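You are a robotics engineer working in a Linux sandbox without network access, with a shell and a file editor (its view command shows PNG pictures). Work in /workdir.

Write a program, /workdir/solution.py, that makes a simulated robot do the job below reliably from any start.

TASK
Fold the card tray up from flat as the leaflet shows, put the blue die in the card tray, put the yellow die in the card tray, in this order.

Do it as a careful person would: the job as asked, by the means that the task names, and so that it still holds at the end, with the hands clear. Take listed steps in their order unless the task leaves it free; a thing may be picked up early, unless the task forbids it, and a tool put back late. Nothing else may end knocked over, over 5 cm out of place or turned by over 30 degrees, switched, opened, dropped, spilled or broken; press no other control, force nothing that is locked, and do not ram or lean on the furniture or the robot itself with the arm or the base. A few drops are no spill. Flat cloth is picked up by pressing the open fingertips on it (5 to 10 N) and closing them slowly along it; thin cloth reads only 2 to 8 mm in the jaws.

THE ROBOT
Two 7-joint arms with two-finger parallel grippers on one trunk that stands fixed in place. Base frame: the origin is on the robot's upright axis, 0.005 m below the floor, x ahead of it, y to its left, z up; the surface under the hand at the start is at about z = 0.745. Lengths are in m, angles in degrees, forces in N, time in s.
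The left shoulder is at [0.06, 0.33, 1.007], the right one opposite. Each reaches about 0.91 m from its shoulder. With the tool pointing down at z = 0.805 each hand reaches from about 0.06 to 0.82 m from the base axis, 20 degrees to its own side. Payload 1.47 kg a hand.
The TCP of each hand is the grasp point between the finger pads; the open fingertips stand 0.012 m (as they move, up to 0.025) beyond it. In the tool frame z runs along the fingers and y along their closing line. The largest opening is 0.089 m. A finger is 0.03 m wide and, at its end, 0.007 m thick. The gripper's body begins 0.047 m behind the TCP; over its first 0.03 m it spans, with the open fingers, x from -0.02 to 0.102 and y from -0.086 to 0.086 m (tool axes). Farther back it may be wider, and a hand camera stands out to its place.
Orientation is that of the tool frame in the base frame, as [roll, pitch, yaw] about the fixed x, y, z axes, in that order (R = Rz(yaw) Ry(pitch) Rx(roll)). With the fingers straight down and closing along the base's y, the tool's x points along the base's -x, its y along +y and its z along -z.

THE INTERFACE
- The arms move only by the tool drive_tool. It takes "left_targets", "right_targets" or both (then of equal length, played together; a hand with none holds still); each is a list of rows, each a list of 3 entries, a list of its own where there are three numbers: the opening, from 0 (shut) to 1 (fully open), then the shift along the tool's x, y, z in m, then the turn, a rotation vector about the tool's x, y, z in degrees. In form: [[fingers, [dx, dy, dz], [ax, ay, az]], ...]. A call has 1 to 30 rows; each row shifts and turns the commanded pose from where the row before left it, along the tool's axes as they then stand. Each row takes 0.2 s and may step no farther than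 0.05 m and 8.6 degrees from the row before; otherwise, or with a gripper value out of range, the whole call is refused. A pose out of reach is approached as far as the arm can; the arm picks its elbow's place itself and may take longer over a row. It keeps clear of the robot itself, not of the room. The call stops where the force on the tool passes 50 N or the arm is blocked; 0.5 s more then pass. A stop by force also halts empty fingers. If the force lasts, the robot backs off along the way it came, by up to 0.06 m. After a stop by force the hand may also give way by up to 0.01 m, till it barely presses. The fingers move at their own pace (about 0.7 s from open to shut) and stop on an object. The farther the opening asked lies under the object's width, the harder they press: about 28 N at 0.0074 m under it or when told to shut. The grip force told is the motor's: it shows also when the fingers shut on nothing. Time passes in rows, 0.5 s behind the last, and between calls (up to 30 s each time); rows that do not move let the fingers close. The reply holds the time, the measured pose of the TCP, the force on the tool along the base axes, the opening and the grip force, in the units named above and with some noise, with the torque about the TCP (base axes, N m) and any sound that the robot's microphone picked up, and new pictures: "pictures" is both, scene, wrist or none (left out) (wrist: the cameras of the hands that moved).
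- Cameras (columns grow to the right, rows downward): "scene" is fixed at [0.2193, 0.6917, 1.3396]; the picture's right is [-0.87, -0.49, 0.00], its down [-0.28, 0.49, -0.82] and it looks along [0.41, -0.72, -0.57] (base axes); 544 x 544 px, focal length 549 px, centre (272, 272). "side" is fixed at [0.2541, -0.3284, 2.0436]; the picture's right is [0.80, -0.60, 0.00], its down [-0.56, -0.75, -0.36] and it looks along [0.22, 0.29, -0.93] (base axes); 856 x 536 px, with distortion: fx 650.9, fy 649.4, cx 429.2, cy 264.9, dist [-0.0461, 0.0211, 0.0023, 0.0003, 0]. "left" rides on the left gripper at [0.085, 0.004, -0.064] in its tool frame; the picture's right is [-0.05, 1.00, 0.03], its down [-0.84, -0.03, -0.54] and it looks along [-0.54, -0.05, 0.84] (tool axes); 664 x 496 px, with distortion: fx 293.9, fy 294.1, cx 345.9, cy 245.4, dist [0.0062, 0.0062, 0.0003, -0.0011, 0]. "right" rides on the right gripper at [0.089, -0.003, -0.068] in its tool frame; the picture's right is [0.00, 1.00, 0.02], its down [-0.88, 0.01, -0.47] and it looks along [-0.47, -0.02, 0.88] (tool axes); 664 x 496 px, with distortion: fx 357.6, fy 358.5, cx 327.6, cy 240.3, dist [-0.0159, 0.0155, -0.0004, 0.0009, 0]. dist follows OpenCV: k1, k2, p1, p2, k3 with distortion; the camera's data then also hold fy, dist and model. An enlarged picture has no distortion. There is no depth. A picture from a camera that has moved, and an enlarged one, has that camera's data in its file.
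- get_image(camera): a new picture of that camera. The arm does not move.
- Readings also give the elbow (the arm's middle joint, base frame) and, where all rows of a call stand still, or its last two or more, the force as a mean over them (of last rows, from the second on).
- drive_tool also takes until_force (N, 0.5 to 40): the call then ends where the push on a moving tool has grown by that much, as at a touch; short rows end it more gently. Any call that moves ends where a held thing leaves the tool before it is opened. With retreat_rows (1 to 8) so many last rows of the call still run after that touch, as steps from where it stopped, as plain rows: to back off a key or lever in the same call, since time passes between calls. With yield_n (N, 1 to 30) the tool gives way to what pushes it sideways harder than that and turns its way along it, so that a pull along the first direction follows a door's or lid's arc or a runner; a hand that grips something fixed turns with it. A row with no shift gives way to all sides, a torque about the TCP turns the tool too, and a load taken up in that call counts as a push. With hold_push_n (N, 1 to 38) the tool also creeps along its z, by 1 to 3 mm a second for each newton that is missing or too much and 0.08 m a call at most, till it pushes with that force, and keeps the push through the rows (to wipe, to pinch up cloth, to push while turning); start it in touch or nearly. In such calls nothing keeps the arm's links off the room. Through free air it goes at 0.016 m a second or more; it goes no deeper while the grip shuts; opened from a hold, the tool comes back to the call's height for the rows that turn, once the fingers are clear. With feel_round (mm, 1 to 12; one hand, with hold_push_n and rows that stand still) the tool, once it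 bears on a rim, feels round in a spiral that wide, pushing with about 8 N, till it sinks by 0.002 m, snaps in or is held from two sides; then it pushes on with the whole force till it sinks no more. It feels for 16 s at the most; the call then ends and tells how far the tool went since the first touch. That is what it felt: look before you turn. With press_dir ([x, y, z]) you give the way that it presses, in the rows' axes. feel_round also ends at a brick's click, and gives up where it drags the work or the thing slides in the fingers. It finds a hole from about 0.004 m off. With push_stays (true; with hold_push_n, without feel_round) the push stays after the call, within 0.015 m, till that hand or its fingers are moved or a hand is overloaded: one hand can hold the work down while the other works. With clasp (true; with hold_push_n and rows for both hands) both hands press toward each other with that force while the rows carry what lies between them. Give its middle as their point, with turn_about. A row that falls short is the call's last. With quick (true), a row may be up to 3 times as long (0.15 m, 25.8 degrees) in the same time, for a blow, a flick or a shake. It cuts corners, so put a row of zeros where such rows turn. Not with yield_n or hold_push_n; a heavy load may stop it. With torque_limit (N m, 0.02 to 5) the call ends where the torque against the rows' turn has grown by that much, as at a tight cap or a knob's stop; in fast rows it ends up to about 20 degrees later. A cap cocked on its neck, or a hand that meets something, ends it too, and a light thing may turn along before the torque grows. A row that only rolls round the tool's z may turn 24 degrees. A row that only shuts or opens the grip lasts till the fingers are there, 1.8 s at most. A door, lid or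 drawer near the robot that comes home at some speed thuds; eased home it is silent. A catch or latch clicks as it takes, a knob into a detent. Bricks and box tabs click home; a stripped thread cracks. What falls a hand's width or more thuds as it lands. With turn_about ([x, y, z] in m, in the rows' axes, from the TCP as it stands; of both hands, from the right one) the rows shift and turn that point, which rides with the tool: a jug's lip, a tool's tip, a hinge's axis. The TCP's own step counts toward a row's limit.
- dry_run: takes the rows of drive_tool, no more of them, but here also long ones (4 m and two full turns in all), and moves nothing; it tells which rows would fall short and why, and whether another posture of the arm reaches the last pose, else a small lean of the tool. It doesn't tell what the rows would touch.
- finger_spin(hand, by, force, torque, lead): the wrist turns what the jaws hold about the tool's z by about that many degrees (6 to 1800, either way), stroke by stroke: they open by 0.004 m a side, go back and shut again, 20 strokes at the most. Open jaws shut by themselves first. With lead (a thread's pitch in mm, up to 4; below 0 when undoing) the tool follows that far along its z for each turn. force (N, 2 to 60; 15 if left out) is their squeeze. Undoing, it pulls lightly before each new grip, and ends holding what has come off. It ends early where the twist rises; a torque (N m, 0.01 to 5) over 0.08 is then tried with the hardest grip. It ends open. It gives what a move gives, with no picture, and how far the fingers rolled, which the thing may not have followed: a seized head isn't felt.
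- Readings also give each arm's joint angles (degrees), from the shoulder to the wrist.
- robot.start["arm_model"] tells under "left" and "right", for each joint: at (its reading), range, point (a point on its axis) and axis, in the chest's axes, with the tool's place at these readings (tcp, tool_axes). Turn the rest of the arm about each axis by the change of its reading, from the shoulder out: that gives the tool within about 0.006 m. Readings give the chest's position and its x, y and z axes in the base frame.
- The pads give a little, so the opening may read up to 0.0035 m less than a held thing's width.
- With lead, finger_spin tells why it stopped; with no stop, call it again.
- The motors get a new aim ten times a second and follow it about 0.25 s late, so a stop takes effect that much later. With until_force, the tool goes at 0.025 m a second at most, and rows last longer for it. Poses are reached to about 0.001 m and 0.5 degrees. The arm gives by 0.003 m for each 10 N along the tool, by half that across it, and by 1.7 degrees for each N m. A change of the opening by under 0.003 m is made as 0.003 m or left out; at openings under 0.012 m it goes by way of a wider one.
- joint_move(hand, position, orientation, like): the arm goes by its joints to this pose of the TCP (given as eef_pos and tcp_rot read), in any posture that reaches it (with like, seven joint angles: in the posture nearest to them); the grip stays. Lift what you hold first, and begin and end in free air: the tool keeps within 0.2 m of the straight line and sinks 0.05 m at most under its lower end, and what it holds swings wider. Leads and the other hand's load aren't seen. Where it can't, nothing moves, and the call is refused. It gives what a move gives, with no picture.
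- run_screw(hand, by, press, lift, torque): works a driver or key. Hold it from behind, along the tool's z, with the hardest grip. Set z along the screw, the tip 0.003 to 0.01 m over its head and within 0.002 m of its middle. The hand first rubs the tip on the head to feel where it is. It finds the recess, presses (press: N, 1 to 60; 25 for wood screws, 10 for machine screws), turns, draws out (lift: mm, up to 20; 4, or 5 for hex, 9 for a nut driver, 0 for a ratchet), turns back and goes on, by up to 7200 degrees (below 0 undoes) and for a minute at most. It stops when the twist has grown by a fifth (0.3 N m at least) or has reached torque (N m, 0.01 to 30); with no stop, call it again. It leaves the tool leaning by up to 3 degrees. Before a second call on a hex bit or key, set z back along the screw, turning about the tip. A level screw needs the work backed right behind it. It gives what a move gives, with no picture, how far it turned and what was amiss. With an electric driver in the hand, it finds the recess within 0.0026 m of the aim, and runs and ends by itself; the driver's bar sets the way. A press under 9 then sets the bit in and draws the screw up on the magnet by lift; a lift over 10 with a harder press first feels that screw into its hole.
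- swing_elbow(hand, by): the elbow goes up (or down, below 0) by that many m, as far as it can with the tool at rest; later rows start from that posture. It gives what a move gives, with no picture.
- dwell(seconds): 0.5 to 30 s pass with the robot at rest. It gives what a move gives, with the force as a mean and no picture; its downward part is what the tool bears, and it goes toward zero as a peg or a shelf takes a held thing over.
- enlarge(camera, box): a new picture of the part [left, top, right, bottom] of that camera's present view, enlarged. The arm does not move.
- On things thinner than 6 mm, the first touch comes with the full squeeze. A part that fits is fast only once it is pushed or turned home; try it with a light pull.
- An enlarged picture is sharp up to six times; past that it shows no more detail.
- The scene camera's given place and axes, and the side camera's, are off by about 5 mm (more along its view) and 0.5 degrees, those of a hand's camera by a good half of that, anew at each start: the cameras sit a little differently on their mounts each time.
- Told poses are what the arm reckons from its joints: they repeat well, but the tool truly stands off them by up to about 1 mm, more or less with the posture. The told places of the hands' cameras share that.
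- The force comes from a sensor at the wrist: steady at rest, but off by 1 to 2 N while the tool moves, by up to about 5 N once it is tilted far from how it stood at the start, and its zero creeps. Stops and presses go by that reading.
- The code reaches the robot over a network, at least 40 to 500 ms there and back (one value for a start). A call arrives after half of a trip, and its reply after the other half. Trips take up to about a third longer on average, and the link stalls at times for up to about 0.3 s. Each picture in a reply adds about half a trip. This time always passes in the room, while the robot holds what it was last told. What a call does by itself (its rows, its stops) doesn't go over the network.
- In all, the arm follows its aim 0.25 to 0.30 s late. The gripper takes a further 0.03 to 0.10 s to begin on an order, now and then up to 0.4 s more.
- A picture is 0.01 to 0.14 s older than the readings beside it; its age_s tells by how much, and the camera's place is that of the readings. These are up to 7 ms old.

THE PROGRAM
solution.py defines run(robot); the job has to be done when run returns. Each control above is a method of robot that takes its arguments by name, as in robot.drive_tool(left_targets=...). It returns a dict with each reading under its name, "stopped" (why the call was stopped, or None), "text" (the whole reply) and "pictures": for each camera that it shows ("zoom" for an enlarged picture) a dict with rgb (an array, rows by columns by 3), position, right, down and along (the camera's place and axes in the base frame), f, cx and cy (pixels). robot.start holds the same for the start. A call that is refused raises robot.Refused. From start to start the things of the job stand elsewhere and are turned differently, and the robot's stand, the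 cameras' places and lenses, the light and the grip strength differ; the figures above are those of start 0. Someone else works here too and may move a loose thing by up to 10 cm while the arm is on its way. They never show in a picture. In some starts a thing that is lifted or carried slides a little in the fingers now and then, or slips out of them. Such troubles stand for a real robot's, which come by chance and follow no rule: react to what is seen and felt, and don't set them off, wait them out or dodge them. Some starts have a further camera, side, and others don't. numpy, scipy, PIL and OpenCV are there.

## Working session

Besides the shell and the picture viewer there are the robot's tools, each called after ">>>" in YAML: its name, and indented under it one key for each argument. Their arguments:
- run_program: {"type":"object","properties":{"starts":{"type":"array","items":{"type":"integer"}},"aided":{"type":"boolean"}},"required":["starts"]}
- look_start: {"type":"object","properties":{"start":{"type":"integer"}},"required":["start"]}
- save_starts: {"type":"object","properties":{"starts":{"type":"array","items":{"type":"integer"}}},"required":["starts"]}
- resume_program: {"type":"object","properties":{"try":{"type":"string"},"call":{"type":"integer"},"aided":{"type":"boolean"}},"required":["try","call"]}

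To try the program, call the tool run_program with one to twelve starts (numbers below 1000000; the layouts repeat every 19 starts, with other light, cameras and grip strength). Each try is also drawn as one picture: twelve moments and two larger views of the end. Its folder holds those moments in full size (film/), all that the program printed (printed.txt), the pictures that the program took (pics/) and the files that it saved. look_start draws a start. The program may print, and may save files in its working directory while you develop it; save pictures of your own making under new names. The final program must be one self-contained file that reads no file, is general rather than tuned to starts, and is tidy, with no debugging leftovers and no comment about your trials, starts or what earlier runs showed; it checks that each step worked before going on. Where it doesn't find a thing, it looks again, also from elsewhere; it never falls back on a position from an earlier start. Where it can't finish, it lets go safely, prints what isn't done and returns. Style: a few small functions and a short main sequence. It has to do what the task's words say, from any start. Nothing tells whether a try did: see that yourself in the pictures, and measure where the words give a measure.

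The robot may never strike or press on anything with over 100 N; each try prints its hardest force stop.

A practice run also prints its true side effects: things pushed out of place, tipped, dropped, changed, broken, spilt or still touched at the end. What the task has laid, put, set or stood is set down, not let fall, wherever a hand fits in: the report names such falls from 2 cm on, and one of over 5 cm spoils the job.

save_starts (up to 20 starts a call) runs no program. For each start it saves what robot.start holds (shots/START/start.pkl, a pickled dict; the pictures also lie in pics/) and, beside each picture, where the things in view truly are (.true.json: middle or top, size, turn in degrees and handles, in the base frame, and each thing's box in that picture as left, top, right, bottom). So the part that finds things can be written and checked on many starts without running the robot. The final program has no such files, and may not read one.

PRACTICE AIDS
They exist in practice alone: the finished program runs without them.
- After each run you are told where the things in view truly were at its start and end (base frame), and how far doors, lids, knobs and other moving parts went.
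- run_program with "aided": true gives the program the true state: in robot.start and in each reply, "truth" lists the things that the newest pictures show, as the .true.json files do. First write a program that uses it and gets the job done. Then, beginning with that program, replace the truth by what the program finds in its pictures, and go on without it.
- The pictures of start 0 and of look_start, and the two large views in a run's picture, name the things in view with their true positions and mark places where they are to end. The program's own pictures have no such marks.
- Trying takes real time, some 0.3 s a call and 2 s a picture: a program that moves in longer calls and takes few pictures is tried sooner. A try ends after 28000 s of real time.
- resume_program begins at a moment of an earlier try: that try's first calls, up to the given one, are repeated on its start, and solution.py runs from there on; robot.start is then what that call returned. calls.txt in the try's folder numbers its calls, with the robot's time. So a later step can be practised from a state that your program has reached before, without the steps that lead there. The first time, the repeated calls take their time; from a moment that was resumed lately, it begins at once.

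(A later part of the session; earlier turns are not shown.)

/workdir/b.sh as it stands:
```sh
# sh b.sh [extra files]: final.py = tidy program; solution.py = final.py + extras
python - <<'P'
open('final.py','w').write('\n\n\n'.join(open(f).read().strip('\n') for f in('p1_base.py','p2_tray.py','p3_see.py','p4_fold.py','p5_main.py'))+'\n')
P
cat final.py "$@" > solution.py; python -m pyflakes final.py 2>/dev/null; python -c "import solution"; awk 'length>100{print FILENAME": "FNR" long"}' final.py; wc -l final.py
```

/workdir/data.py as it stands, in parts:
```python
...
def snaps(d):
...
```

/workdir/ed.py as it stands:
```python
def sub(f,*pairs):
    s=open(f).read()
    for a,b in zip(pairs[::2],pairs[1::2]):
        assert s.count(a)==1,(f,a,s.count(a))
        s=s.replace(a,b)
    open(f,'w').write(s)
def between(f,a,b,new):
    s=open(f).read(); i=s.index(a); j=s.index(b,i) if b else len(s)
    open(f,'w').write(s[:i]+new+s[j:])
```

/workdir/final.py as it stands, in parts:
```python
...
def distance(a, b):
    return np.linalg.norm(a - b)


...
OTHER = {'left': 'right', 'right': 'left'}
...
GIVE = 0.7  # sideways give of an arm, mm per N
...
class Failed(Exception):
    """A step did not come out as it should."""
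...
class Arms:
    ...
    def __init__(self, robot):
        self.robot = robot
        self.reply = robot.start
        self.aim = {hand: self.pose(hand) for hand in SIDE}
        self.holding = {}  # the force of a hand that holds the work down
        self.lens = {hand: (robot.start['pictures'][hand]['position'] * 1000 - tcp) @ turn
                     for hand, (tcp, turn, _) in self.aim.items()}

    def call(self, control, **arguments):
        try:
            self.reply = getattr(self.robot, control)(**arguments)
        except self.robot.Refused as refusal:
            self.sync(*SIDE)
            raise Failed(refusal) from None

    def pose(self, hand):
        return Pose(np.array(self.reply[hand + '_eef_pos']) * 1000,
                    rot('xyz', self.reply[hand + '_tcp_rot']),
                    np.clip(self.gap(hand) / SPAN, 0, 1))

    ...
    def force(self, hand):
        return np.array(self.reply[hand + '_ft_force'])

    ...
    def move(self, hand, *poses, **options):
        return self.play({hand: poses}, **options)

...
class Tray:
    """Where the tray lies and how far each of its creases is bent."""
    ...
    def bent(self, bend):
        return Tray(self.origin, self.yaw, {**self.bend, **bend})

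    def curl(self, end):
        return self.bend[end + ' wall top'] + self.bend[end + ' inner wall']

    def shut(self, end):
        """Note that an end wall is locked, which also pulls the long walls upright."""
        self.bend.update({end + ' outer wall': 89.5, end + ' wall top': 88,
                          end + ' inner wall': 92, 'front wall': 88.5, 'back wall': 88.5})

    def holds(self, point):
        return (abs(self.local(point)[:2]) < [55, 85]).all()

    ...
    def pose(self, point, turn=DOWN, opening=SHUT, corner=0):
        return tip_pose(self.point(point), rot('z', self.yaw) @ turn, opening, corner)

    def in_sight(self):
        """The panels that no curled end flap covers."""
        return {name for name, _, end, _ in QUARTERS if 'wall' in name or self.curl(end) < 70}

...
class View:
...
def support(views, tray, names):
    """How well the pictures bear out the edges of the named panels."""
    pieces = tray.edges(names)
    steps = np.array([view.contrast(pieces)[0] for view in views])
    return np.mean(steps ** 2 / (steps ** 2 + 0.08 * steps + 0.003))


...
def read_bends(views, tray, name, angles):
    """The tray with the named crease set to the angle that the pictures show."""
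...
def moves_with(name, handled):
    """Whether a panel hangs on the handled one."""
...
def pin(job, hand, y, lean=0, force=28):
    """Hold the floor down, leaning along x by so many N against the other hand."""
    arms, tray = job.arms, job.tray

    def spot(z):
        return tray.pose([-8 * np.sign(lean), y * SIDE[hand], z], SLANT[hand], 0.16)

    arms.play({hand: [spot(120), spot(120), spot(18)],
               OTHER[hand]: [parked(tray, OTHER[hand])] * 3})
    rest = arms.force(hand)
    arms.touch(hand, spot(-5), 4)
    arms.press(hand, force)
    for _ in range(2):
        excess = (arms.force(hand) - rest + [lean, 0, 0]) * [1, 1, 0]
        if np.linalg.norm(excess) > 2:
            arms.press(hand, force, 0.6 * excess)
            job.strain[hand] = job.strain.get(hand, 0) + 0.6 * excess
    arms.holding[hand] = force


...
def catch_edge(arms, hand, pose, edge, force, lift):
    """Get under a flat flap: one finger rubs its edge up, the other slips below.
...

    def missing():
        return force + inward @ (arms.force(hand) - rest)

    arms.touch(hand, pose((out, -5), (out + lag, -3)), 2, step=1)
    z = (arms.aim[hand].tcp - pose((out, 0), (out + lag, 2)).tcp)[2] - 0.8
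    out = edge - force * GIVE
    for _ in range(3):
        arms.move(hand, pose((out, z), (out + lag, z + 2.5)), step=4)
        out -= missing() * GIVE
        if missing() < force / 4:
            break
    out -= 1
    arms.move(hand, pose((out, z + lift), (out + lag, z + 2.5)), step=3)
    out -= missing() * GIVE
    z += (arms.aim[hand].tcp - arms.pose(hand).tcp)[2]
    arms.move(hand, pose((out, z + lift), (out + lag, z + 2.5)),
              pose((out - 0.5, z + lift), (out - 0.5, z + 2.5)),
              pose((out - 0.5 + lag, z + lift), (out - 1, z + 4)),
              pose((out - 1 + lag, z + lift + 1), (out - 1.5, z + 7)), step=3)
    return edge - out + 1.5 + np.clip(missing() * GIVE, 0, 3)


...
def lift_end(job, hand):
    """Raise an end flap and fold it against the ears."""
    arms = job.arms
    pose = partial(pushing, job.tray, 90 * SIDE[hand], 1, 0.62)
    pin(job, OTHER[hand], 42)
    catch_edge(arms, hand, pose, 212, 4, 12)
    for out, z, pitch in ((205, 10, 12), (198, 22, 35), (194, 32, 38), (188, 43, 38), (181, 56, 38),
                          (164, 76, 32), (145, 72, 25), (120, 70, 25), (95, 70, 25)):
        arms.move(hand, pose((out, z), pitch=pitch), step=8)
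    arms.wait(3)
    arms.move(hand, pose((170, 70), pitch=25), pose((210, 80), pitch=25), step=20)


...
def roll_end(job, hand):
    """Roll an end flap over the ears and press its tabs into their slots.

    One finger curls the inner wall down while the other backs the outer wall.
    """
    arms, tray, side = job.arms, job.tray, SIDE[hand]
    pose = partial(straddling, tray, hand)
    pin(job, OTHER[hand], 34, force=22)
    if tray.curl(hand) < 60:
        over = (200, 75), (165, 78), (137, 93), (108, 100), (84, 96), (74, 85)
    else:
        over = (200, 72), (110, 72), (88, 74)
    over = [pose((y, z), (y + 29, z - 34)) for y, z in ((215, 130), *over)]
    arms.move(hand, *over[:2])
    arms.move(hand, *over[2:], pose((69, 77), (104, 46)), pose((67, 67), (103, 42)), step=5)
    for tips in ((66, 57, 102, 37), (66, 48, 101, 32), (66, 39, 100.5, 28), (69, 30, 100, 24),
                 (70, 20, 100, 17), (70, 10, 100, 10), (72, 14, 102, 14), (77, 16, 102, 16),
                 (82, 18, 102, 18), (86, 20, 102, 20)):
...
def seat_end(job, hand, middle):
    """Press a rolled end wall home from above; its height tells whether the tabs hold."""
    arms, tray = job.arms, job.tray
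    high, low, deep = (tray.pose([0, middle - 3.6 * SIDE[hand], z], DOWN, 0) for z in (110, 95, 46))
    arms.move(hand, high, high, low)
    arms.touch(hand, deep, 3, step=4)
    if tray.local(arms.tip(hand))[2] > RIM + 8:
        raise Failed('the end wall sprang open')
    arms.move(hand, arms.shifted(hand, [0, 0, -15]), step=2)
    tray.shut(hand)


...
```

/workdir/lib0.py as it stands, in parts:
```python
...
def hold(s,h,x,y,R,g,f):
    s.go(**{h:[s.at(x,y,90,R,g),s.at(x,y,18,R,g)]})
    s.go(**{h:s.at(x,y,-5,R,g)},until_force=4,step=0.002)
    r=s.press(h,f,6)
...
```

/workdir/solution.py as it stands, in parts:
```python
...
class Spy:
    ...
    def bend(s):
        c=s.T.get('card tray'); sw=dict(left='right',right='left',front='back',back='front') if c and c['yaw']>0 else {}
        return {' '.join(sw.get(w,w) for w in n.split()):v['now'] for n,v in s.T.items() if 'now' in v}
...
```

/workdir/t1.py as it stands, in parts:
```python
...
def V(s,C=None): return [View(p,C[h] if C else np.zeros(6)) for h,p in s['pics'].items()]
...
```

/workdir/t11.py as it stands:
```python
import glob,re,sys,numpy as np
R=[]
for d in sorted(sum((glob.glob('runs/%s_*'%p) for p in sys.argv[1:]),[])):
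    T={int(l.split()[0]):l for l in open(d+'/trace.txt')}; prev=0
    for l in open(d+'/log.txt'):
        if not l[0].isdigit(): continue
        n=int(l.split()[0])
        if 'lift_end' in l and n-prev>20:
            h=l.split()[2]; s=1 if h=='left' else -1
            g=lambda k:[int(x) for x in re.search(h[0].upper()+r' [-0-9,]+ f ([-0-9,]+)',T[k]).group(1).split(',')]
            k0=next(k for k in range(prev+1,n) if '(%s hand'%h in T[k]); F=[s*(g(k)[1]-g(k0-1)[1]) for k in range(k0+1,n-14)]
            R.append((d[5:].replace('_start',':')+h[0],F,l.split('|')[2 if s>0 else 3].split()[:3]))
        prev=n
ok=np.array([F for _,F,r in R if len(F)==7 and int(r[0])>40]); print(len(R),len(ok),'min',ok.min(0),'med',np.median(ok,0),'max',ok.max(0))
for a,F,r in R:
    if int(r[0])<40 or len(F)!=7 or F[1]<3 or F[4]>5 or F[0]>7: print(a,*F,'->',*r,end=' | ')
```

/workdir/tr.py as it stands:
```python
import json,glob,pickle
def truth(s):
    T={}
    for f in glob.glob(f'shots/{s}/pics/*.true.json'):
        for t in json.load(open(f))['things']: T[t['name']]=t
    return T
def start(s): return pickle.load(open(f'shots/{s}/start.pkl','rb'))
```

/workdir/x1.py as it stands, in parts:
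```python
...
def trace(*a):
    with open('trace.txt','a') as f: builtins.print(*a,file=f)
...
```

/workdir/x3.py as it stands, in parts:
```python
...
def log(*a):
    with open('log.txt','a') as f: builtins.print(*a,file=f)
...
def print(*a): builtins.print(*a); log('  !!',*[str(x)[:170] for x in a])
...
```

```bash
cd /workdir && python - <<'P'
import glob,re,collections
C=collections.Counter()
for d in sorted(glob.glob('runs/03[57]_*')+glob.glob('runs/040_*')):
    T={int(l.split()[0]):l for l in open(d+'/trace.txt')}; prev=0
    for l in open(d+'/log.txt'):
        if not l[0].isdigit(): continue
        n=int(l.split()[0]); c=[(n-k,T[k].count('click')) for k in range(prev+1,n+1) if 'click' in T.get(k,'')]
        if 'roll_end' in l:
            ok=l.split('|')[2 if 'left' in l else 3].split()[0]=='90'; C[ok,tuple(c)]+=1
        elif c: print(d,l[:30],c)
        prev=n
print(C)
P
grep -h -m1 heard runs/040_start1021/text.txt; grep -n "heard\|text" mock.py | head -3; wc -l mock.py; grep -n "look\|fit_tray" mock.py | cut -c1-260
```

```text
Counter({(True, ((15, 2),)): 56, (False, ()): 9, (True, ((14, 2),)): 2, (True, ((18, 2),)): 1, (True, ()): 1})
heard: click, click
37 mock.py
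33:    S.fit_tray=lambda v,t,h=None:t.bent({h:min(88,t.bend[h]+45)} if h else {})
```

```bash
cd /workdir && cp final.py final_040.py && python - <<'P'
from ed import *
sub('p1_base.py','''        self.holding = {}''','''        self.clicks = 0
        self.holding = {}''','''            raise Failed(refusal) from None
''','''            raise Failed(refusal) from None
        self.clicks += self.reply['text'].count('click')
''')
sub('p4_fold.py','''    def missing():
        return force + inward @ (arms.force(hand) - rest)
''','''    def missing():
        """How much farther in to aim; easing off goes gently, lest the edge be lost."""
        depth = (force + inward @ (arms.force(hand) - rest)) * GIVE
        return max(depth, depth / 3)
''','''        out -= missing() * GIVE
        if missing() < force / 4:''','''        out -= missing()
        if missing() < force * GIVE / 4:''','''    out -= missing() * GIVE
    z +=''','''    out -= missing()
    z +=''','np.clip(missing() * GIVE, 0, 3)','np.clip(missing(), 0, 3)',
'''    catch_edge(arms, hand, pose, 212, 4, 12)
    for out, z, pitch in ((205, 10, 12), (198, 22, 35), (194, 32, 38), (188, 43, 38), (181, 56, 38),
''','''    rest = arms.force(hand)
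    catch_edge(arms, hand, pose, 212, 4, 12)
    arms.move(hand, pose((205, 10), pitch=12), step=8)
    if distance(arms.force(hand), rest) > 10:
        arms.move(hand, pose((225, 10)), step=8)
        raise Failed('the flap is caught on the fingers')
    for out, z, pitch in ((198, 22, 35), (194, 32, 38), (188, 43, 38), (181, 56, 38),
''','''    pin(job, OTHER[hand], 34, force=22)
''','''    pin(job, OTHER[hand], 34, force=22)
    arms.clicks = 0
''','''from above; its height tells whether the tabs hold."""''','''from above; its height and a click tell that it holds."""''',
'''    tray.shut(hand)
''','''    if not arms.clicks:
        raise Failed('the tabs did not click home')
    tray.shut(hand)
''')
P
grep -n "stopped" mock.py | cut -c1-200; sed -i "s/stopped=/text='heard: click',stopped=/" mock.py; sh b.sh && python mock.py | tail -1
```

```text
16:        r['stopped']='as much as' if 'until_force' in k else None
1027 final.py
ok 501
```

```bash
cd /workdir && sed -i "16s/$/; r['text']='heard: click'/" mock.py && python mock.py | tail -2; python - <<'P'
import glob,re,numpy as np
o=[]
for d in sorted(glob.glob('runs/03[57]_*')+glob.glob('runs/040_*')):
    T={int(l.split()[0]):l for l in open(d+'/trace.txt')}; prev=0
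    for l in open(d+'/log.txt'):
        if not l[0].isdigit(): continue
        n=int(l.split()[0])
        if 'lift_end' in l and n-prev>20:
            h=l.split()[2]; g=lambda k,i:np.array(re.search(h[0].upper()+r' ([-0-9,]+) f ([-0-9,]+)',T[k]).group(i).split(','),float)
            k0=next(k for k in range(prev+1,n) if '(%s hand'%h in T[k]); k=next(k for k in range(k0,n) if abs(g(k,1)[1])<219.5)
            o.append(np.linalg.norm(g(k,2)-g(k0-2,2)))
        prev=n
print(np.sort(o)[-6:].round(1))
P
sh b.sh x3.py; python -c "print([19*k+l for k,l in((900,13),(1000,13),(1100,13),(1200,13),(1300,1),(1400,2))])"
```

```text
Not done: put the blue die in the tray, put the yellow die in the tray (the blue die does not get into the tray).
ok 425
[ 2.2  2.2  2.2  3.   3.  15.8]
1027 final.py
[17113, 19013, 20913, 22813, 24701, 26602]
```

>>> run_program:
  starts: [17113,19013,20913,22813,24701,26602]

```text
start 17113: the program ran to its end; ended at 927 s after 411 calls; force stops 1, the hardest at 50 N; side effects: none; picture: runs/041_start17113/film.png
truly, at the start (base frame, m): card tray middle [0.387, 0.001, 0.734], turned -46.0 degrees; blue die middle [0.354, 0.245, 0.746], turned -77.0 degrees; card tray inside top [0.39, 0.004, 0.736], turned -46.0 degrees; yellow die middle [0.4, -0.372, 0.745], turned -51.0 degrees; card tray back wall middle [0.451, 0.062, 0.734], turned to 0.0 degrees (shut 90.0, open 0.0); card tray left back ear middle [0.366, 0.149, 0.734], turned to 0.0 degrees (shut 90.0, open 0.0); card tray left outer wall middle [0.301, 0.091, 0.734], turned to 0.0 degrees (shut 90.0, open 0.0); card tray left wall top middle [0.28, 0.113, 0.734], turned to 0.0 degrees (shut 90.0, open 0.0); card tray right back ear middle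 [0.534, -0.027, 0.734], turned to 0.0 degrees (shut 90.0, open 0.0); card tray left inner wall middle [0.26, 0.134, 0.734], turned to 0.0 degrees (shut 90.0, open 0.0); card tray leaflet middle [0.703, 0.03, 0.866], turned -69.0 degrees; card tray right front ear middle [0.409, -0.147, 0.734], turned to 0.0 degrees (shut 90.0, open 0.0); card tray right outer wall middle [0.474, -0.089, 0.734], turned to 0.0 degrees (shut 90.0, open 0.0); card tray front wall middle [0.324, -0.06, 0.734], turned to 0.0 degrees (shut 90.0, open 0.0); card tray right wall top middle [0.494, -0.111, 0.734], turned to 0.0 degrees (shut 90.0, open 0.0); card tray right inner wall middle [0.515, -0.132, 0.734], turned to 0.0 degrees (shut 90.0, open 0.0)
truly, at the end (base frame, m): card tray middle [0.403, -0.043, 0.734], turned -93.0 degrees; blue die middle [0.407, -0.022, 0.749], turned -167.0 degrees; card tray inside top [0.407, -0.043, 0.736], turned -93.0 degrees; yellow die middle [0.402, -0.097, 0.747], turned -50.0 degrees; card tray right wall top middle [0.398, -0.138, 0.787], turned to 88.2 degrees (shut 90.0, open 0.0); card tray right inner wall middle [0.398, -0.134, 0.761], turned to 91.1 degrees (shut 90.0, open 0.0); card tray right outer wall middle [0.397, -0.141, 0.761], turned to 89.5 degrees (shut 90.0, open 0.0); card tray left wall top middle [0.407, 0.052, 0.787], turned to 92.6 degrees (shut 90.0, open 0.0); card tray right front ear middle [0.363, -0.136, 0.76], turned to 89.5 degrees (shut 90.0, open 0.0); card tray right back ear middle [0.432, -0.14, 0.76], turned to 89.5 degrees (shut 90.0, open 0.0); card tray left outer wall middle [0.408, 0.056, 0.761], turned to 89.5 degrees (shut 90.0, open 0.0); card tray left inner wall middle [0.407, 0.048, 0.761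], turned to 86.6 degrees (shut 90.0, open 0.0); card tray left front ear middle [0.373, 0.054, 0.76], turned to 89.5 degrees (shut 90.0, open 0.0); card tray left back ear middle [0.442, 0.05, 0.76], turned to 89.5 degrees (shut 90.0, open 0.0); card tray front wall middle [0.341, -0.04, 0.761], turned to 89.4 degrees (shut 90.0, open 0.0); card tray back wall middle [0.464, -0.046, 0.761], turned to 89.4 degrees (shut 90.0, open 0.0)
truly, parts that move: card tray back wall turns from 90 (shut) to 0 (open) degrees: 0 at the start, 0 to 146.6 on the way, 89.4 at the end; card tray left back ear turns from 90 (shut) to 0 (open) degrees: 0 at the start, -27.9 to 144.8 on the way, 89.5 at the end; card tray left outer wall turns from 90 (shut) to 0 (open) degrees: 0 at the start, 0 to 90.9 on the way, 89.5 at the end; card tray left wall top turns from 90 (shut) to 0 (open) degrees: 0 at the start, 0 to 98.6 on the way, 92.6 at the end; card tray right back ear turns from 90 (shut) to 0 (open) degrees: 0 at the start, -27.9 to 145.1 on the way, 89.5 at the end; card tray left inner wall turns from 90 (shut) to 0 (open) degrees: 0 at the start, 0 to 109 on the way, 86.6 at the end; card tray right front ear turns from 90 (shut) to 0 (open) degrees: 0 at the start, -28.7 to 147.7 on the way, 89.5 at the end; card tray right outer wall turns from 90 (shut) to 0 (open) degrees: 0 at the start, 0 to 90.5 on the way, 89.5 at the end
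Done: the tray is folded and both dice lie in it.

start 19013: the program ran to its end; ended at 912 s after 390 calls; force stops 0; side effects: none; picture: runs/041_start19013/film.png
truly, at the start (base frame, m): card tray middle [0.387, 0.001, 0.734], turned -46.0 degrees; blue die middle [0.354, 0.245, 0.746], turned -77.0 degrees; card tray inside top [0.39, 0.004, 0.736], turned -46.0 degrees; yellow die middle [0.4, -0.372, 0.745], turned -51.0 degrees; card tray leaflet middle [0.703, 0.03, 0.866], turned -69.0 degrees; card tray right front ear middle [0.409, -0.147, 0.734], turned to 0.0 degrees (shut 90.0, open 0.0); card tray back wall middle [0.451, 0.062, 0.734], turned to 0.0 degrees (shut 90.0, open 0.0); card tray right wall top middle [0.494, -0.111, 0.734], turned to 0.0 degrees (shut 90.0, open 0.0); card tray right inner wall middle [0.515, -0.132, 0.734], turned to 0.0 degrees (shut 90.0, open 0.0); card tray right outer wall middle [0.474, -0.089, 0.734], turned to 0.0 degrees (shut 90.0, open 0.0); card tray right back ear middle [0.534, -0.027, 0.734], turned to 0.0 degrees (shut 90.0, open 0.0); card tray left back ear middle [0.366, 0.149, 0.734], turned to 0.0 degrees (shut 90.0, open 0.0); card tray front wall middle [0.324, -0.06, 0.734], turned to 0.0 degrees (shut 90.0, open 0.0); card tray left outer wall middle [0.301, 0.091, 0.734], turned to 0.0 degrees (shut 90.0, open 0.0); card tray left front ear middle [0.24, 0.029, 0.734], turned to 0.0 degrees (shut 90.0, open 0.0); card tray left wall top middle [0.28, 0.113, 0.734], turned to 0.0 degrees (shut 90.0, open 0.0)
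truly, at the end (base frame, m): card tray middle [0.408, -0.033, 0.734], turned -94.0 degrees; blue die middle [0.413, -0.013, 0.749], turned -168.0 degrees; card tray inside top [0.412, -0.033, 0.736], turned -94.0 degrees; yellow die middle [0.407, -0.091, 0.747], turned -50.0 degrees; card tray right wall top middle [0.401, -0.128, 0.787], turned to 93.2 degrees (shut 90.0, open 0.0); card tray right outer wall middle [0.401, -0.131, 0.761], turned to 89.5 degrees (shut 90.0, open 0.0); card tray right inner wall middle [0.402, -0.124, 0.761], turned to 86.1 degrees (shut 90.0, open 0.0); card tray right back ear middle [0.436, -0.13, 0.76], turned to 89.5 degrees (shut 90.0, open 0.0); card tray left wall top middle [0.415, 0.062, 0.787], turned to 92.8 degrees (shut 90.0, open 0.0); card tray right front ear middle [0.367, -0.125, 0.76], turned to 89.5 degrees (shut 90.0, open 0.0); card tray left outer wall middle [0.415, 0.065, 0.761], turned to 89.5 degrees (shut 90.0, open 0.0); card tray left front ear middle [0.38, 0.064, 0.76], turned to 89.5 degrees (shut 90.0, open 0.0); card tray left inner wall middle [0.414, 0.058, 0.761], turned to 86.4 degrees (shut 90.0, open 0.0); card tray left back ear middle [0.449, 0.06, 0.76], turned to 89.5 degrees (shut 90.0, open 0.0); card tray back wall middle [0.47, -0.037, 0.761], turned to 89.4 degrees (shut 90.0, open 0.0); card tray front wall middle [0.346, -0.029, 0.761], turned to 89.4 degrees (shut 90.0, open 0.0)
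truly, parts that move: card tray right front ear turns from 90 (shut) to 0 (open) degrees: 0 at the start, -38.8 to 146.9 on the way, 89.5 at the end; card tray back wall turns from 90 (shut) to 0 (open) degrees: 0 at the start, 0 to 146.7 on the way, 89.4 at the end; card tray right wall top turns from 90 (shut) to 0 (open) degrees: 0 at the start, 0 to 99.9 on the way, 93.2 at the end; card tray right inner wall turns from 90 (shut) to 0 (open) degrees: 0 at the start, 0 to 107.8 on the way, 86.1 at the end; card tray right outer wall turns from 90 (shut) to 0 (open) degrees: 0 at the start, 0 to 90.5 on the way, 89.5 at the end; card tray right back ear turns from 90 (shut) to 0 (open) degrees: 0 at the start, -27.9 to 145.7 on the way, 89.5 at the end; card tray left back ear turns from 90 (shut) to 0 (open) degrees: 0 at the start, -27.9 to 145.7 on the way, 89.5 at the end; card tray front wall turns from 90 (shut) to 0 (open) degrees: 0 at the start, 0 to 149.2 on the way, 89.4 at the end
Done: the tray is folded and both dice lie in it.

start 20913: the program ran to its end; ended at 883 s after 403 calls; force stops 0; side effects: none; picture: runs/041_start20913/film.png
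truly, at the start (base frame, m): card tray middle [0.387, 0.001, 0.734], turned -46.0 degrees; blue die middle [0.354, 0.245, 0.746], turned -77.0 degrees; card tray inside top [0.39, 0.004, 0.736], turned -46.0 degrees; yellow die middle [0.4, -0.372, 0.745], turned -51.0 degrees; card tray right front ear middle [0.409, -0.147, 0.734], turned to 0.0 degrees (shut 90.0, open 0.0); card tray right wall top middle [0.494, -0.111, 0.734], turned to 0.0 degrees (shut 90.0, open 0.0); card tray right outer wall middle [0.474, -0.089, 0.734], turned to 0.0 degrees (shut 90.0, open 0.0); card tray right inner wall middle [0.515, -0.132, 0.734], turned to 0.0 degrees (shut 90.0, open 0.0); card tray front wall middle [0.324, -0.06, 0.734], turned to 0.0 degrees (shut 90.0, open 0.0); card tray back wall middle [0.451, 0.062, 0.734], turned to 0.0 degrees (shut 90.0, open 0.0); card tray left back ear middle [0.366, 0.149, 0.734], turned to 0.0 degrees (shut 90.0, open 0.0); card tray right back ear middle [0.534, -0.027, 0.734], turned to 0.0 degrees (shut 90.0, open 0.0); card tray left outer wall middle [0.301, 0.091, 0.734], turned to 0.0 degrees (shut 90.0, open 0.0); card tray left wall top middle [0.28, 0.113, 0.734], turned to 0.0 degrees (shut 90.0, open 0.0); card tray leaflet middle [0.703, 0.03, 0.866], turned -69.0 degrees; card tray left inner wall middle [0.26, 0.134, 0.734], turned to 0.0 degrees (shut 90.0, open 0.0)
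truly, at the end (base frame, m): card tray middle [0.397, -0.038, 0.734], turned -87.0 degrees; blue die middle [0.398, -0.017, 0.749], turned -166.0 degrees; card tray inside top [0.401, -0.038, 0.736], turned -87.0 degrees; yellow die middle [0.401, -0.094, 0.747], turned -50.0 degrees; card tray right wall top middle [0.402, -0.134, 0.787], turned to 92.9 degrees (shut 90.0, open 0.0); card tray right outer wall middle [0.403, -0.137, 0.761], turned to 89.5 degrees (shut 90.0, open 0.0); card tray right inner wall middle [0.402, -0.13, 0.761], turned to 86.3 degrees (shut 90.0, open 0.0); card tray left wall top middle [0.392, 0.057, 0.787], turned to 93.5 degrees (shut 90.0, open 0.0); card tray right front ear middle [0.368, -0.135, 0.76], turned to 89.5 degrees (shut 90.0, open 0.0); card tray right back ear middle [0.437, -0.131, 0.76], turned to 89.5 degrees (shut 90.0, open 0.0); card tray left outer wall middle [0.392, 0.06, 0.761], turned to 89.5 degrees (shut 90.0, open 0.0); card tray left back ear middle [0.426, 0.058, 0.76], turned to 89.5 degrees (shut 90.0, open 0.0); card tray left inner wall middle [0.392, 0.053, 0.761], turned to 85.7 degrees (shut 90.0, open 0.0); card tray left front ear middle [0.357, 0.055, 0.76], turned to 89.5 degrees (shut 90.0, open 0.0); card tray front wall middle [0.335, -0.042, 0.761], turned to 89.4 degrees (shut 90.0, open 0.0); card tray back wall middle [0.459, -0.035, 0.761], turned to 89.4 degrees (shut 90.0, open 0.0)
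truly, parts that move: card tray right front ear turns from 90 (shut) to 0 (open) degrees: 0 at the start, -41.9 to 145.5 on the way, 89.5 at the end; card tray right wall top turns from 90 (shut) to 0 (open) degrees: 0 at the start, 0 to 99.9 on the way, 92.9 at the end; card tray right outer wall turns from 90 (shut) to 0 (open) degrees: 0 at the start, 0 to 90.6 on the way, 89.5 at the end; card tray right inner wall turns from 90 (shut) to 0 (open) degrees: 0 at the start, 0 to 108.6 on the way, 86.3 at the end; card tray front wall turns from 90 (shut) to 0 (open) degrees: 0 at the start, 0 to 149.9 on the way, 89.4 at the end; card tray back wall turns from 90 (shut) to 0 (open) degrees: 0 at the start, 0 to 146.7 on the way, 89.4 at the end; card tray left back ear turns from 90 (shut) to 0 (open) degrees: 0 at the start, -27.9 to 144.8 on the way, 89.5 at the end; card tray right back ear turns from 90 (shut) to 0 (open) degrees: 0 at the start, -27.9 to 145.7 on the way, 89.5 at the end
Done: the tray is folded and both dice lie in it.

start 22813: the program ran to its end; ended at 911 s after 393 calls; force stops 1, the hardest at 50 N; side effects: none; picture: runs/041_start22813/film.png
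truly, at the start (base frame, m): card tray middle [0.387, 0.001, 0.734], turned -46.0 degrees; blue die middle [0.354, 0.245, 0.746], turned -77.0 degrees; card tray inside top [0.39, 0.004, 0.736], turned -46.0 degrees; yellow die middle [0.4, -0.372, 0.745], turned -51.0 degrees; card tray left back ear middle [0.366, 0.149, 0.734], turned to 0.0 degrees (shut 90.0, open 0.0); card tray back wall middle [0.451, 0.062, 0.734], turned to 0.0 degrees (shut 90.0, open 0.0); card tray left outer wall middle [0.301, 0.091, 0.734], turned to 0.0 degrees (shut 90.0, open 0.0); card tray left wall top middle [0.28, 0.113, 0.734], turned to 0.0 degrees (shut 90.0, open 0.0); card tray left inner wall middle [0.26, 0.134, 0.734], turned to 0.0 degrees (shut 90.0, open 0.0); card tray right front ear middle [0.409, -0.147, 0.734], turned to 0.0 degrees (shut 90.0, open 0.0); card tray right back ear middle [0.534, -0.027, 0.734], turned to 0.0 degrees (shut 90.0, open 0.0); card tray left front ear middle [0.24, 0.029, 0.734], turned to 0.0 degrees (shut 90.0, open 0.0); card tray leaflet middle [0.703, 0.03, 0.866], turned -69.0 degrees; card tray right inner wall middle [0.515, -0.132, 0.734], turned to 0.0 degrees (shut 90.0, open 0.0); card tray front wall middle [0.324, -0.06, 0.734], turned to 0.0 degrees (shut 90.0, open 0.0); card tray right wall top middle [0.494, -0.111, 0.734], turned to 0.0 degrees (shut 90.0, open 0.0)
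truly, at the end (base frame, m): card tray middle [0.395, -0.039, 0.734], turned -94.0 degrees; blue die middle [0.397, -0.018, 0.749], turned -167.0 degrees; card tray inside top [0.399, -0.039, 0.736], turned -94.0 degrees; yellow die middle [0.395, -0.093, 0.747], turned -50.0 degrees; card tray right wall top middle [0.39, -0.134, 0.787], turned to 92.9 degrees (shut 90.0, open 0.0); card tray right outer wall middle [0.389, -0.137, 0.761], turned to 89.5 degrees (shut 90.0, open 0.0); card tray right inner wall middle [0.39, -0.13, 0.761], turned to 86.3 degrees (shut 90.0, open 0.0); card tray left wall top middle [0.401, 0.056, 0.787], turned to 93.2 degrees (shut 90.0, open 0.0); card tray right back ear middle [0.424, -0.136, 0.76], turned to 89.5 degrees (shut 90.0, open 0.0); card tray right front ear middle [0.355, -0.132, 0.76], turned to 89.5 degrees (shut 90.0, open 0.0); card tray left outer wall middle [0.401, 0.059, 0.761], turned to 89.5 degrees (shut 90.0, open 0.0); card tray left front ear middle [0.367, 0.058, 0.76], turned to 89.5 degrees (shut 90.0, open 0.0); card tray left inner wall middle [0.401, 0.052, 0.761], turned to 86.0 degrees (shut 90.0, open 0.0); card tray left back ear middle [0.436, 0.054, 0.76], turned to 89.5 degrees (shut 90.0, open 0.0); card tray back wall middle [0.457, -0.043, 0.761], turned to 89.4 degrees (shut 90.0, open 0.0); card tray front wall middle [0.334, -0.035, 0.761], turned to 89.4 degrees (shut 90.0, open 0.0)
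truly, parts that move: card tray left back ear turns from 90 (shut) to 0 (open) degrees: 0 at the start, -27.9 to 145.2 on the way, 89.5 at the end; card tray back wall turns from 90 (shut) to 0 (open) degrees: 0 at the start, 0 to 146.6 on the way, 89.4 at the end; card tray left outer wall turns from 90 (shut) to 0 (open) degrees: 0 at the start, 0 to 90.5 on the way, 89.5 at the end; card tray left wall top turns from 90 (shut) to 0 (open) degrees: 0 at the start, 0 to 99.6 on the way, 93.2 at the end; card tray left inner wall turns from 90 (shut) to 0 (open) degrees: 0 at the start, 0 to 109.4 on the way, 86 at the end; card tray right front ear turns from 90 (shut) to 0 (open) degrees: 0 at the start, -52.1 to 150.5 on the way, 89.5 at the end; card tray right back ear turns from 90 (shut) to 0 (open) degrees: 0 at the start, -27.9 to 143.5 on the way, 89.5 at the end; card tray left front ear turns from 90 (shut) to 0 (open) degrees: 0 at the start, -52.1 to 149.9 on the way, 89.5 at the end
Done: the tray is folded and both dice lie in it.

start 24701: the program ran to its end; ended at 991 s after 419 calls; force stops 1, the hardest at 50 N; side effects: none; picture: runs/041_start24701/film.png
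truly, at the start (base frame, m): card tray middle [0.403, 0.064, 0.735], turned -53.0 degrees; blue die middle [0.377, 0.324, 0.745], turned -118.0 degrees; card tray inside top [0.407, 0.066, 0.736], turned -53.0 degrees; yellow die middle [0.493, -0.298, 0.745], turned 123.0 degrees; card tray right front ear middle [0.408, -0.086, 0.735], turned to 0.0 degrees (shut 90.0, open 0.0); card tray right inner wall middle [0.515, -0.083, 0.735], turned to 0.0 degrees (shut 90.0, open 0.0); card tray right wall top middle [0.497, -0.059, 0.735], turned to 0.0 degrees (shut 90.0, open 0.0); card tray right outer wall middle [0.479, -0.036, 0.735], turned to 0.0 degrees (shut 90.0, open 0.0); card tray left back ear middle [0.398, 0.214, 0.735], turned to 0.0 degrees (shut 90.0, open 0.0); card tray back wall middle [0.474, 0.117, 0.735], turned to 0.0 degrees (shut 90.0, open 0.0); card tray left outer wall middle [0.328, 0.163, 0.735], turned to 0.0 degrees (shut 90.0, open 0.0); card tray left wall top middle [0.31, 0.187, 0.735], turned to 0.0 degrees (shut 90.0, open 0.0); card tray left inner wall middle [0.292, 0.21, 0.735], turned to 0.0 degrees (shut 90.0, open 0.0); card tray front wall middle [0.333, 0.01, 0.735], turned to 0.0 degrees (shut 90.0, open 0.0); card tray right back ear middle [0.546, 0.019, 0.735], turned to 0.0 degrees (shut 90.0, open 0.0); card tray leaflet middle [0.676, 0.032, 0.866], turned -87.0 degrees
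truly, at the end (base frame, m): card tray middle [0.411, -0.008, 0.735], turned -92.0 degrees; blue die middle [0.413, 0.013, 0.748], turned 152.0 degrees; card tray inside top [0.415, -0.008, 0.736], turned -92.0 degrees; yellow die middle [0.41, -0.063, 0.747], turned 123.0 degrees; card tray right wall top middle [0.408, -0.103, 0.788], turned to 92.9 degrees (shut 90.0, open 0.0); card tray left wall top middle [0.413, 0.087, 0.788], turned to 93.3 degrees (shut 90.0, open 0.0); card tray right outer wall middle [0.408, -0.107, 0.762], turned to 89.5 degrees (shut 90.0, open 0.0); card tray right inner wall middle [0.408, -0.1, 0.762], turned to 86.3 degrees (shut 90.0, open 0.0); card tray right back ear middle [0.443, -0.104, 0.76], turned to 89.5 degrees (shut 90.0, open 0.0); card tray right front ear middle [0.373, -0.102, 0.76], turned to 89.5 degrees (shut 90.0, open 0.0); card tray left outer wall middle [0.413, 0.09, 0.762], turned to 89.5 degrees (shut 90.0, open 0.0); card tray left inner wall middle [0.413, 0.083, 0.761], turned to 85.9 degrees (shut 90.0, open 0.0); card tray left front ear middle [0.379, 0.088, 0.76], turned to 89.5 degrees (shut 90.0, open 0.0); card tray left back ear middle [0.448, 0.086, 0.76], turned to 89.5 degrees (shut 90.0, open 0.0); card tray back wall middle [0.472, -0.01, 0.762], turned to 89.4 degrees (shut 90.0, open 0.0); card tray front wall middle [0.349, -0.007, 0.762], turned to 89.4 degrees (shut 90.0, open 0.0)
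truly, parts that move: card tray right front ear turns from 90 (shut) to 0 (open) degrees: 0 at the start, -42.3 to 147.7 on the way, 89.5 at the end; card tray right inner wall turns from 90 (shut) to 0 (open) degrees: 0 at the start, 0 to 108 on the way, 86.3 at the end; card tray right wall top turns from 90 (shut) to 0 (open) degrees: 0 at the start, 0 to 99.2 on the way, 92.9 at the end; card tray right outer wall turns from 90 (shut) to 0 (open) degrees: 0 at the start, 0 to 90.5 on the way, 89.5 at the end; card tray left back ear turns from 90 (shut) to 0 (open) degrees: 0 at the start, -27.9 to 147.6 on the way, 89.5 at the end; card tray back wall turns from 90 (shut) to 0 (open) degrees: 0 at the start, 0 to 146.7 on the way, 89.4 at the end; card tray left outer wall turns from 90 (shut) to 0 (open) degrees: 0 at the start, 0 to 90.8 on the way, 89.5 at the end; card tray left wall top turns from 90 (shut) to 0 (open) degrees: 0 at the start, 0 to 100.3 on the way, 93.3 at the end
drag_blank was broken off: stopped in row 11 (left hand): the force on the tool passed its limit at 50 N (the readings are from after the stop); the commanded pose is now the measured one
roll_end was broken off: the inner wall did not come down
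Done: the tray is folded and both dice lie in it.

start 26602: the program ran to its end; ended at 835 s after 396 calls; force stops 0; side effects: none; picture: runs/041_start26602/film.png
truly, at the start (base frame, m): card tray middle [0.43, -0.056, 0.736], turned -79.0 degrees; blue die middle [0.403, 0.184, 0.746], turned -61.0 degrees; card tray inside top [0.434, -0.056, 0.738], turned -79.0 degrees; yellow die middle [0.468, -0.42, 0.746], turned -54.0 degrees; card tray left wall top middle [0.401, 0.096, 0.736], turned to 0.0 degrees (shut 90.0, open 0.0); card tray left inner wall middle [0.395, 0.124, 0.736], turned to 0.0 degrees (shut 90.0, open 0.0); card tray left back ear middle [0.492, 0.08, 0.736], turned to 0.0 degrees (shut 90.0, open 0.0); card tray left outer wall middle [0.406, 0.066, 0.736], turned to 0.0 degrees (shut 90.0, open 0.0); card tray left front ear middle [0.322, 0.047, 0.736], turned to 0.0 degrees (shut 90.0, open 0.0); card tray back wall middle [0.517, -0.039, 0.736], turned to 0.0 degrees (shut 90.0, open 0.0); card tray right front ear middle [0.369, -0.193, 0.736], turned to 0.0 degrees (shut 90.0, open 0.0); card tray right wall top middle [0.46, -0.208, 0.736], turned to 0.0 degrees (shut 90.0, open 0.0); card tray right inner wall middle [0.466, -0.237, 0.736], turned to 0.0 degrees (shut 90.0, open 0.0); card tray right outer wall middle [0.454, -0.179, 0.736], turned to 0.0 degrees (shut 90.0, open 0.0); card tray front wall middle [0.344, -0.073, 0.736], turned to 0.0 degrees (shut 90.0, open 0.0); card tray right back ear middle [0.539, -0.16, 0.736], turned to 0.0 degrees (shut 90.0, open 0.0)
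truly, at the end (base frame, m): card tray middle [0.4, -0.067, 0.736], turned -92.0 degrees; blue die middle [0.401, -0.046, 0.749], turned -146.0 degrees; card tray inside top [0.404, -0.068, 0.738], turned -92.0 degrees; yellow die middle [0.4, -0.12, 0.749], turned -53.0 degrees; card tray right wall top middle [0.397, -0.163, 0.789], turned to 93.0 degrees (shut 90.0, open 0.0); card tray right outer wall middle [0.397, -0.166, 0.763], turned to 89.5 degrees (shut 90.0, open 0.0); card tray right inner wall middle [0.397, -0.159, 0.763], turned to 86.2 degrees (shut 90.0, open 0.0); card tray right back ear middle [0.431, -0.164, 0.762], turned to 89.5 degrees (shut 90.0, open 0.0); card tray right front ear middle [0.362, -0.161, 0.762], turned to 89.5 degrees (shut 90.0, open 0.0); card tray left wall top middle [0.403, 0.028, 0.789], turned to 93.1 degrees (shut 90.0, open 0.0); card tray left outer wall middle [0.403, 0.031, 0.763], turned to 89.5 degrees (shut 90.0, open 0.0); card tray left inner wall middle [0.403, 0.024, 0.763], turned to 86.1 degrees (shut 90.0, open 0.0); card tray left front ear middle [0.368, 0.029, 0.762], turned to 89.5 degrees (shut 90.0, open 0.0); card tray left back ear middle [0.437, 0.027, 0.762], turned to 89.5 degrees (shut 90.0, open 0.0); card tray back wall middle [0.461, -0.069, 0.763], turned to 89.4 degrees (shut 90.0, open 0.0); card tray front wall middle [0.338, -0.065, 0.763], turned to 89.4 degrees (shut 90.0, open 0.0)
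truly, parts that move: card tray left wall top turns from 90 (shut) to 0 (open) degrees: 0 at the start, 0 to 98.7 on the way, 93.1 at the end; card tray left inner wall turns from 90 (shut) to 0 (open) degrees: 0 at the start, 0 to 109.4 on the way, 86.1 at the end; card tray left back ear turns from 90 (shut) to 0 (open) degrees: 0 at the start, -28.8 to 147.1 on the way, 89.5 at the end; card tray left outer wall turns from 90 (shut) to 0 (open) degrees: 0 at the start, 0 to 90.5 on the way, 89.5 at the end; card tray left front ear turns from 90 (shut) to 0 (open) degrees: 0 at the start, -27.9 to 146.9 on the way, 89.5 at the end; card tray back wall turns from 90 (shut) to 0 (open) degrees: 0 at the start, 0 to 147 on the way, 89.4 at the end; card tray right front ear turns from 90 (shut) to 0 (open) degrees: 0 at the start, -27.9 to 146.7 on the way, 89.5 at the end; card tray right wall top turns from 90 (shut) to 0 (open) degrees: 0 at the start, 0 to 99.8 on the way, 93 at the end
Done: the tray is folded and both dice lie in it.
```

```bash
cd /workdir && sed -i 's/if int(r\[0\])<40 or len(F)!=7 or F\[1\]<3 or F\[4\]>5 or F\[0\]>7:/if 1:/' t11.py && python t11.py 041; echo; grep -h lift_wall runs/041_*/log.txt | awk '{printf "%s %s/%s; ",$3,$6,$7}'
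```

```text
12 10 min [ 3  3  5  4 -1 -1  0] med [5. 4. 7. 5. 1. 1. 1.] max [ 7  6 10  6  2  3  3]
041:17113l 7 6 7 6 2 3 3 -> 48 0 0 | 041:17113r 5 3 10 6 0 0 1 -> 48 0 0 | 041:19013l 7 5 5 6 1 1 1 -> 48 3 2 | 041:19013r 4 3 7 5 0 0 0 -> 48 0 0 | 041:20913l 4 3 7 4 1 1 2 -> 48 0 0 | 041:20913r 5 6 7 6 1 0 1 0 -> 45 6 4 | 041:22813l 5 5 6 4 1 2 3 -> 48 0 0 | 041:22813r 4 3 7 5 1 1 1 -> 48 0 0 | 041:24701l 6 4 6 5 -1 -1 0 -> 54 60 40 | 041:24701r 4 3 8 6 0 1 2 1 -> 48 0 0 | 041:26602l 3 4 6 4 1 1 1 -> 48 0 0 | 041:26602r 6 5 7 6 1 2 2 -> 48 0 0 | 
front 40/0; back 88/41; front 40/0; back 89/38; front 41/0; back 90/42; front 40/0; back 90/41; front 39/0; back 90/42; front 36/0; back 88/39; 
```

```bash
cd /workdir; grep -E 'lift_end|roll_end' runs/041_start24701/log.txt | cut -c1-100; cat > t13.py <<'P'
from t9 import *
def one(d):
    S={s['call']:s for s in snaps(d)}; out=[]
    for n,a,end in re.findall(r'(?m)^(\d+) (roll|lift)_end (\w+)',open('runs/%s/log.txt'%d).read()):
        st=pickle.load(open('runs/%s/state%03d.pkl'%(d,int(n)),'rb')); t=Tray(st['origin'],st['yaw'],st['bend'])
        if t.curl(end)==180: continue
        v=V(S[int(n)],{k:np.array(x) for k,x in st['corr'].items()}); name=end+' outer wall'; names={o for o in t.bend if moves_with(o,name)}
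        M=np.array([[support(v,t.bent({name:g,end+' wall top':.6*c,end+' inner wall':.4*c}),names) for c in range(0,115,5)] for g in range(0,70,3)])
        out.append((M[:,:4].max()/M[:,12:].max(),d[9:],a,t.curl(end)))
        if d=='041_start24701' and a=='lift' and end=='left': cv2.imwrite('pics/o1.png',cv2.imread(v[0].picture['file'])[100:420,150:520])
    return out
if __name__=='__main__':
    A=sorted(sum(Pool(6).map(one,[d[5:] for d in sorted(glob.glob('runs/03[57]_*')+glob.glob('runs/04[01]_*'))]),[]))
    print(len(A),*['%.2f %s %s %d;'%a for a in A[:22]])
P
python t13.py
```

```text
227 lift_end left 426,-32,3 s0.55 85 83 | 91 88 87 86 | 54 60 40 | 0 0 0
266 lift_end right 413,-8,-0 s0.54 89 83 | 91 88 87 86 | 54 60 40 | 48 0 0
  !! roll_end was broken off: the inner wall did not come down
311 roll_end left 410,-9,-2 s0.57 89 87 | 91 88 87 86 | 54 54 36 | 48 0 0
346 roll_end left 412,-9,-2 s0.56 88 88 | 91 88 87 86 | 90 88 92 | 48 0 0
383 roll_end right 411,-10,-2 s0.50 88 88 | 91 88 87 86 | 90 88 92 | 90 88 92
87 0.28 306 roll 85; 0.29 306 roll 95; 0.29 7 roll 85; 0.30 7 roll 90; 0.31 24701 roll 90; 0.33 306 roll 80; 0.34 201 roll 90; 0.38 306 roll 90; 0.49 6340 roll 65; 0.78 6340 lift 50; 0.85 6340 lift 55; 0.88 6340 lift 45; 0.99 24701 lift 100; 1.09 19013 lift 5; 1.12 161 roll 0; 1.13 5 lift 0; 1.15 2855 lift 10; 1.17 13 lift 10; 1.18 13 lift 5; 1.19 139 lift 10; 1.19 201 lift 0; 1.21 1021 lift 0;
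```

View /workdir/pics/o1.png

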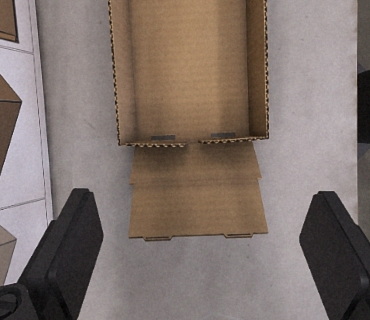

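```bash
cd /workdir && cp final.py final_041.py && python - <<'P'
from ed import *
between('p3_see.py',"    end = name.split()[0]\n    if 'outer' not in name:",'def fit_tray','''    names = {other for other in tray.in_sight() if moves_with(other, name)}
    fit = partial(support, views, names=names)
    if 'outer' not in name:
        return max((tray.bent({name: angle}) for angle in angles), key=fit)
    end = name.split()[0]
    shapes = [{name: angle, end + ' wall top': 0.6 * curl, end + ' inner wall': 0.4 * curl}
              for angle in range(0, 70, 3) for curl in range(0, 115, 5)]
    # A curled flap's edges lie close to those of the ears, so they count for less.
    return max(map(tray.bent, shapes), key=lambda shape: fit(shape) * (1 - shape.curl(end) / 400))


''')
P
cat > t14.py <<'P'
from t9 import *
def one(d):
    S={s['call']:s for s in snaps(d)}; out=[]
    for n,a,end in re.findall(r'(?m)^(\d+) (roll|lift)_end (\w+)',open('runs/%s/log.txt'%d).read()):
        st=pickle.load(open('runs/%s/state%03d.pkl'%(d,int(n)),'rb')); t=Tray(st['origin'],st['yaw'],st['bend'])
        if t.curl(end)==180: continue
        name=end+' outer wall'; o=read_bends(V(S[int(n)],{k:np.array(x) for k,x in st['corr'].items()}),t,name,None)
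        if abs(o.curl(end)-t.curl(end))>10 or abs(o.bend[name]-t.bend[name])>6: out.append((d[9:],a,t.bend[name],t.curl(end),o.bend[name],o.curl(end)))
    return out
if __name__=='__main__': print(sum(Pool(6).map(one,[d[5:] for d in sorted(glob.glob('runs/03[57]_*')+glob.glob('runs/04[01]_*'))]),[]))
P
python t14.py; sh b.sh && python mock.py | tail -1; cmp final.py solution.py && echo same; grep -nE "open\(|pickle|truth|start [0-9]|run [0-9]|TODO|debug" solution.py; grep -n '#' solution.py | cut -d'#' -f2 | grep -v -- '-----' | tr '\n' ';'; python -c "print([19*k+l for k,l in((2001,13),(3003,1),(4507,3),(6011,4),(8123,6),(10250,9),(13007,10),(17500,11),(22222,12),(30001,15),(41000,17),(50505,18))])"
```

```text
[('6340', 'lift', 0.0, 15.0, 6, 0.0), ('24701', 'lift', 54.0, 100.0, 51, 0.0)]
1028 final.py
ok 425
same
 Leaning outward like this, a hand's camera looks straight down.; elbow up, wrist free to turn both ways; full opening of the jaws; opening at which the fingers serve as one; sideways give of an arm, mm per N; how the robot words these stops; the force of a hand that holds the work down; it gave way: set it again, once; which is also told when a hand merely ceases to press; without a way by the joints, the present posture must do; One quarter of the flat blank: each panel's parent, crease and cut edge.; Where the visible corner of a squarely bent crease lies from its axis.; thickness; height of the standing walls; seen edge-on, both faces show; top views of the table cover this grid; Each die's rough width and its tint, as weights of log red, green and blue.; A curled flap's edges lie close to those of the ears, so they count for less.; unseen, trust no more table than the blank lies on; the tabs stub on the floor: rock them free; back, if the way in is blocked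; the table's height, roughly, until it has been felt; how far a pressing hand's aim has been shifted sideways; the far end is free, for jaws that close across the tray;[38032, 57058, 85636, 114213, 154343, 194759, 247143, 332511, 422230, 570034, 779017, 959613]
```

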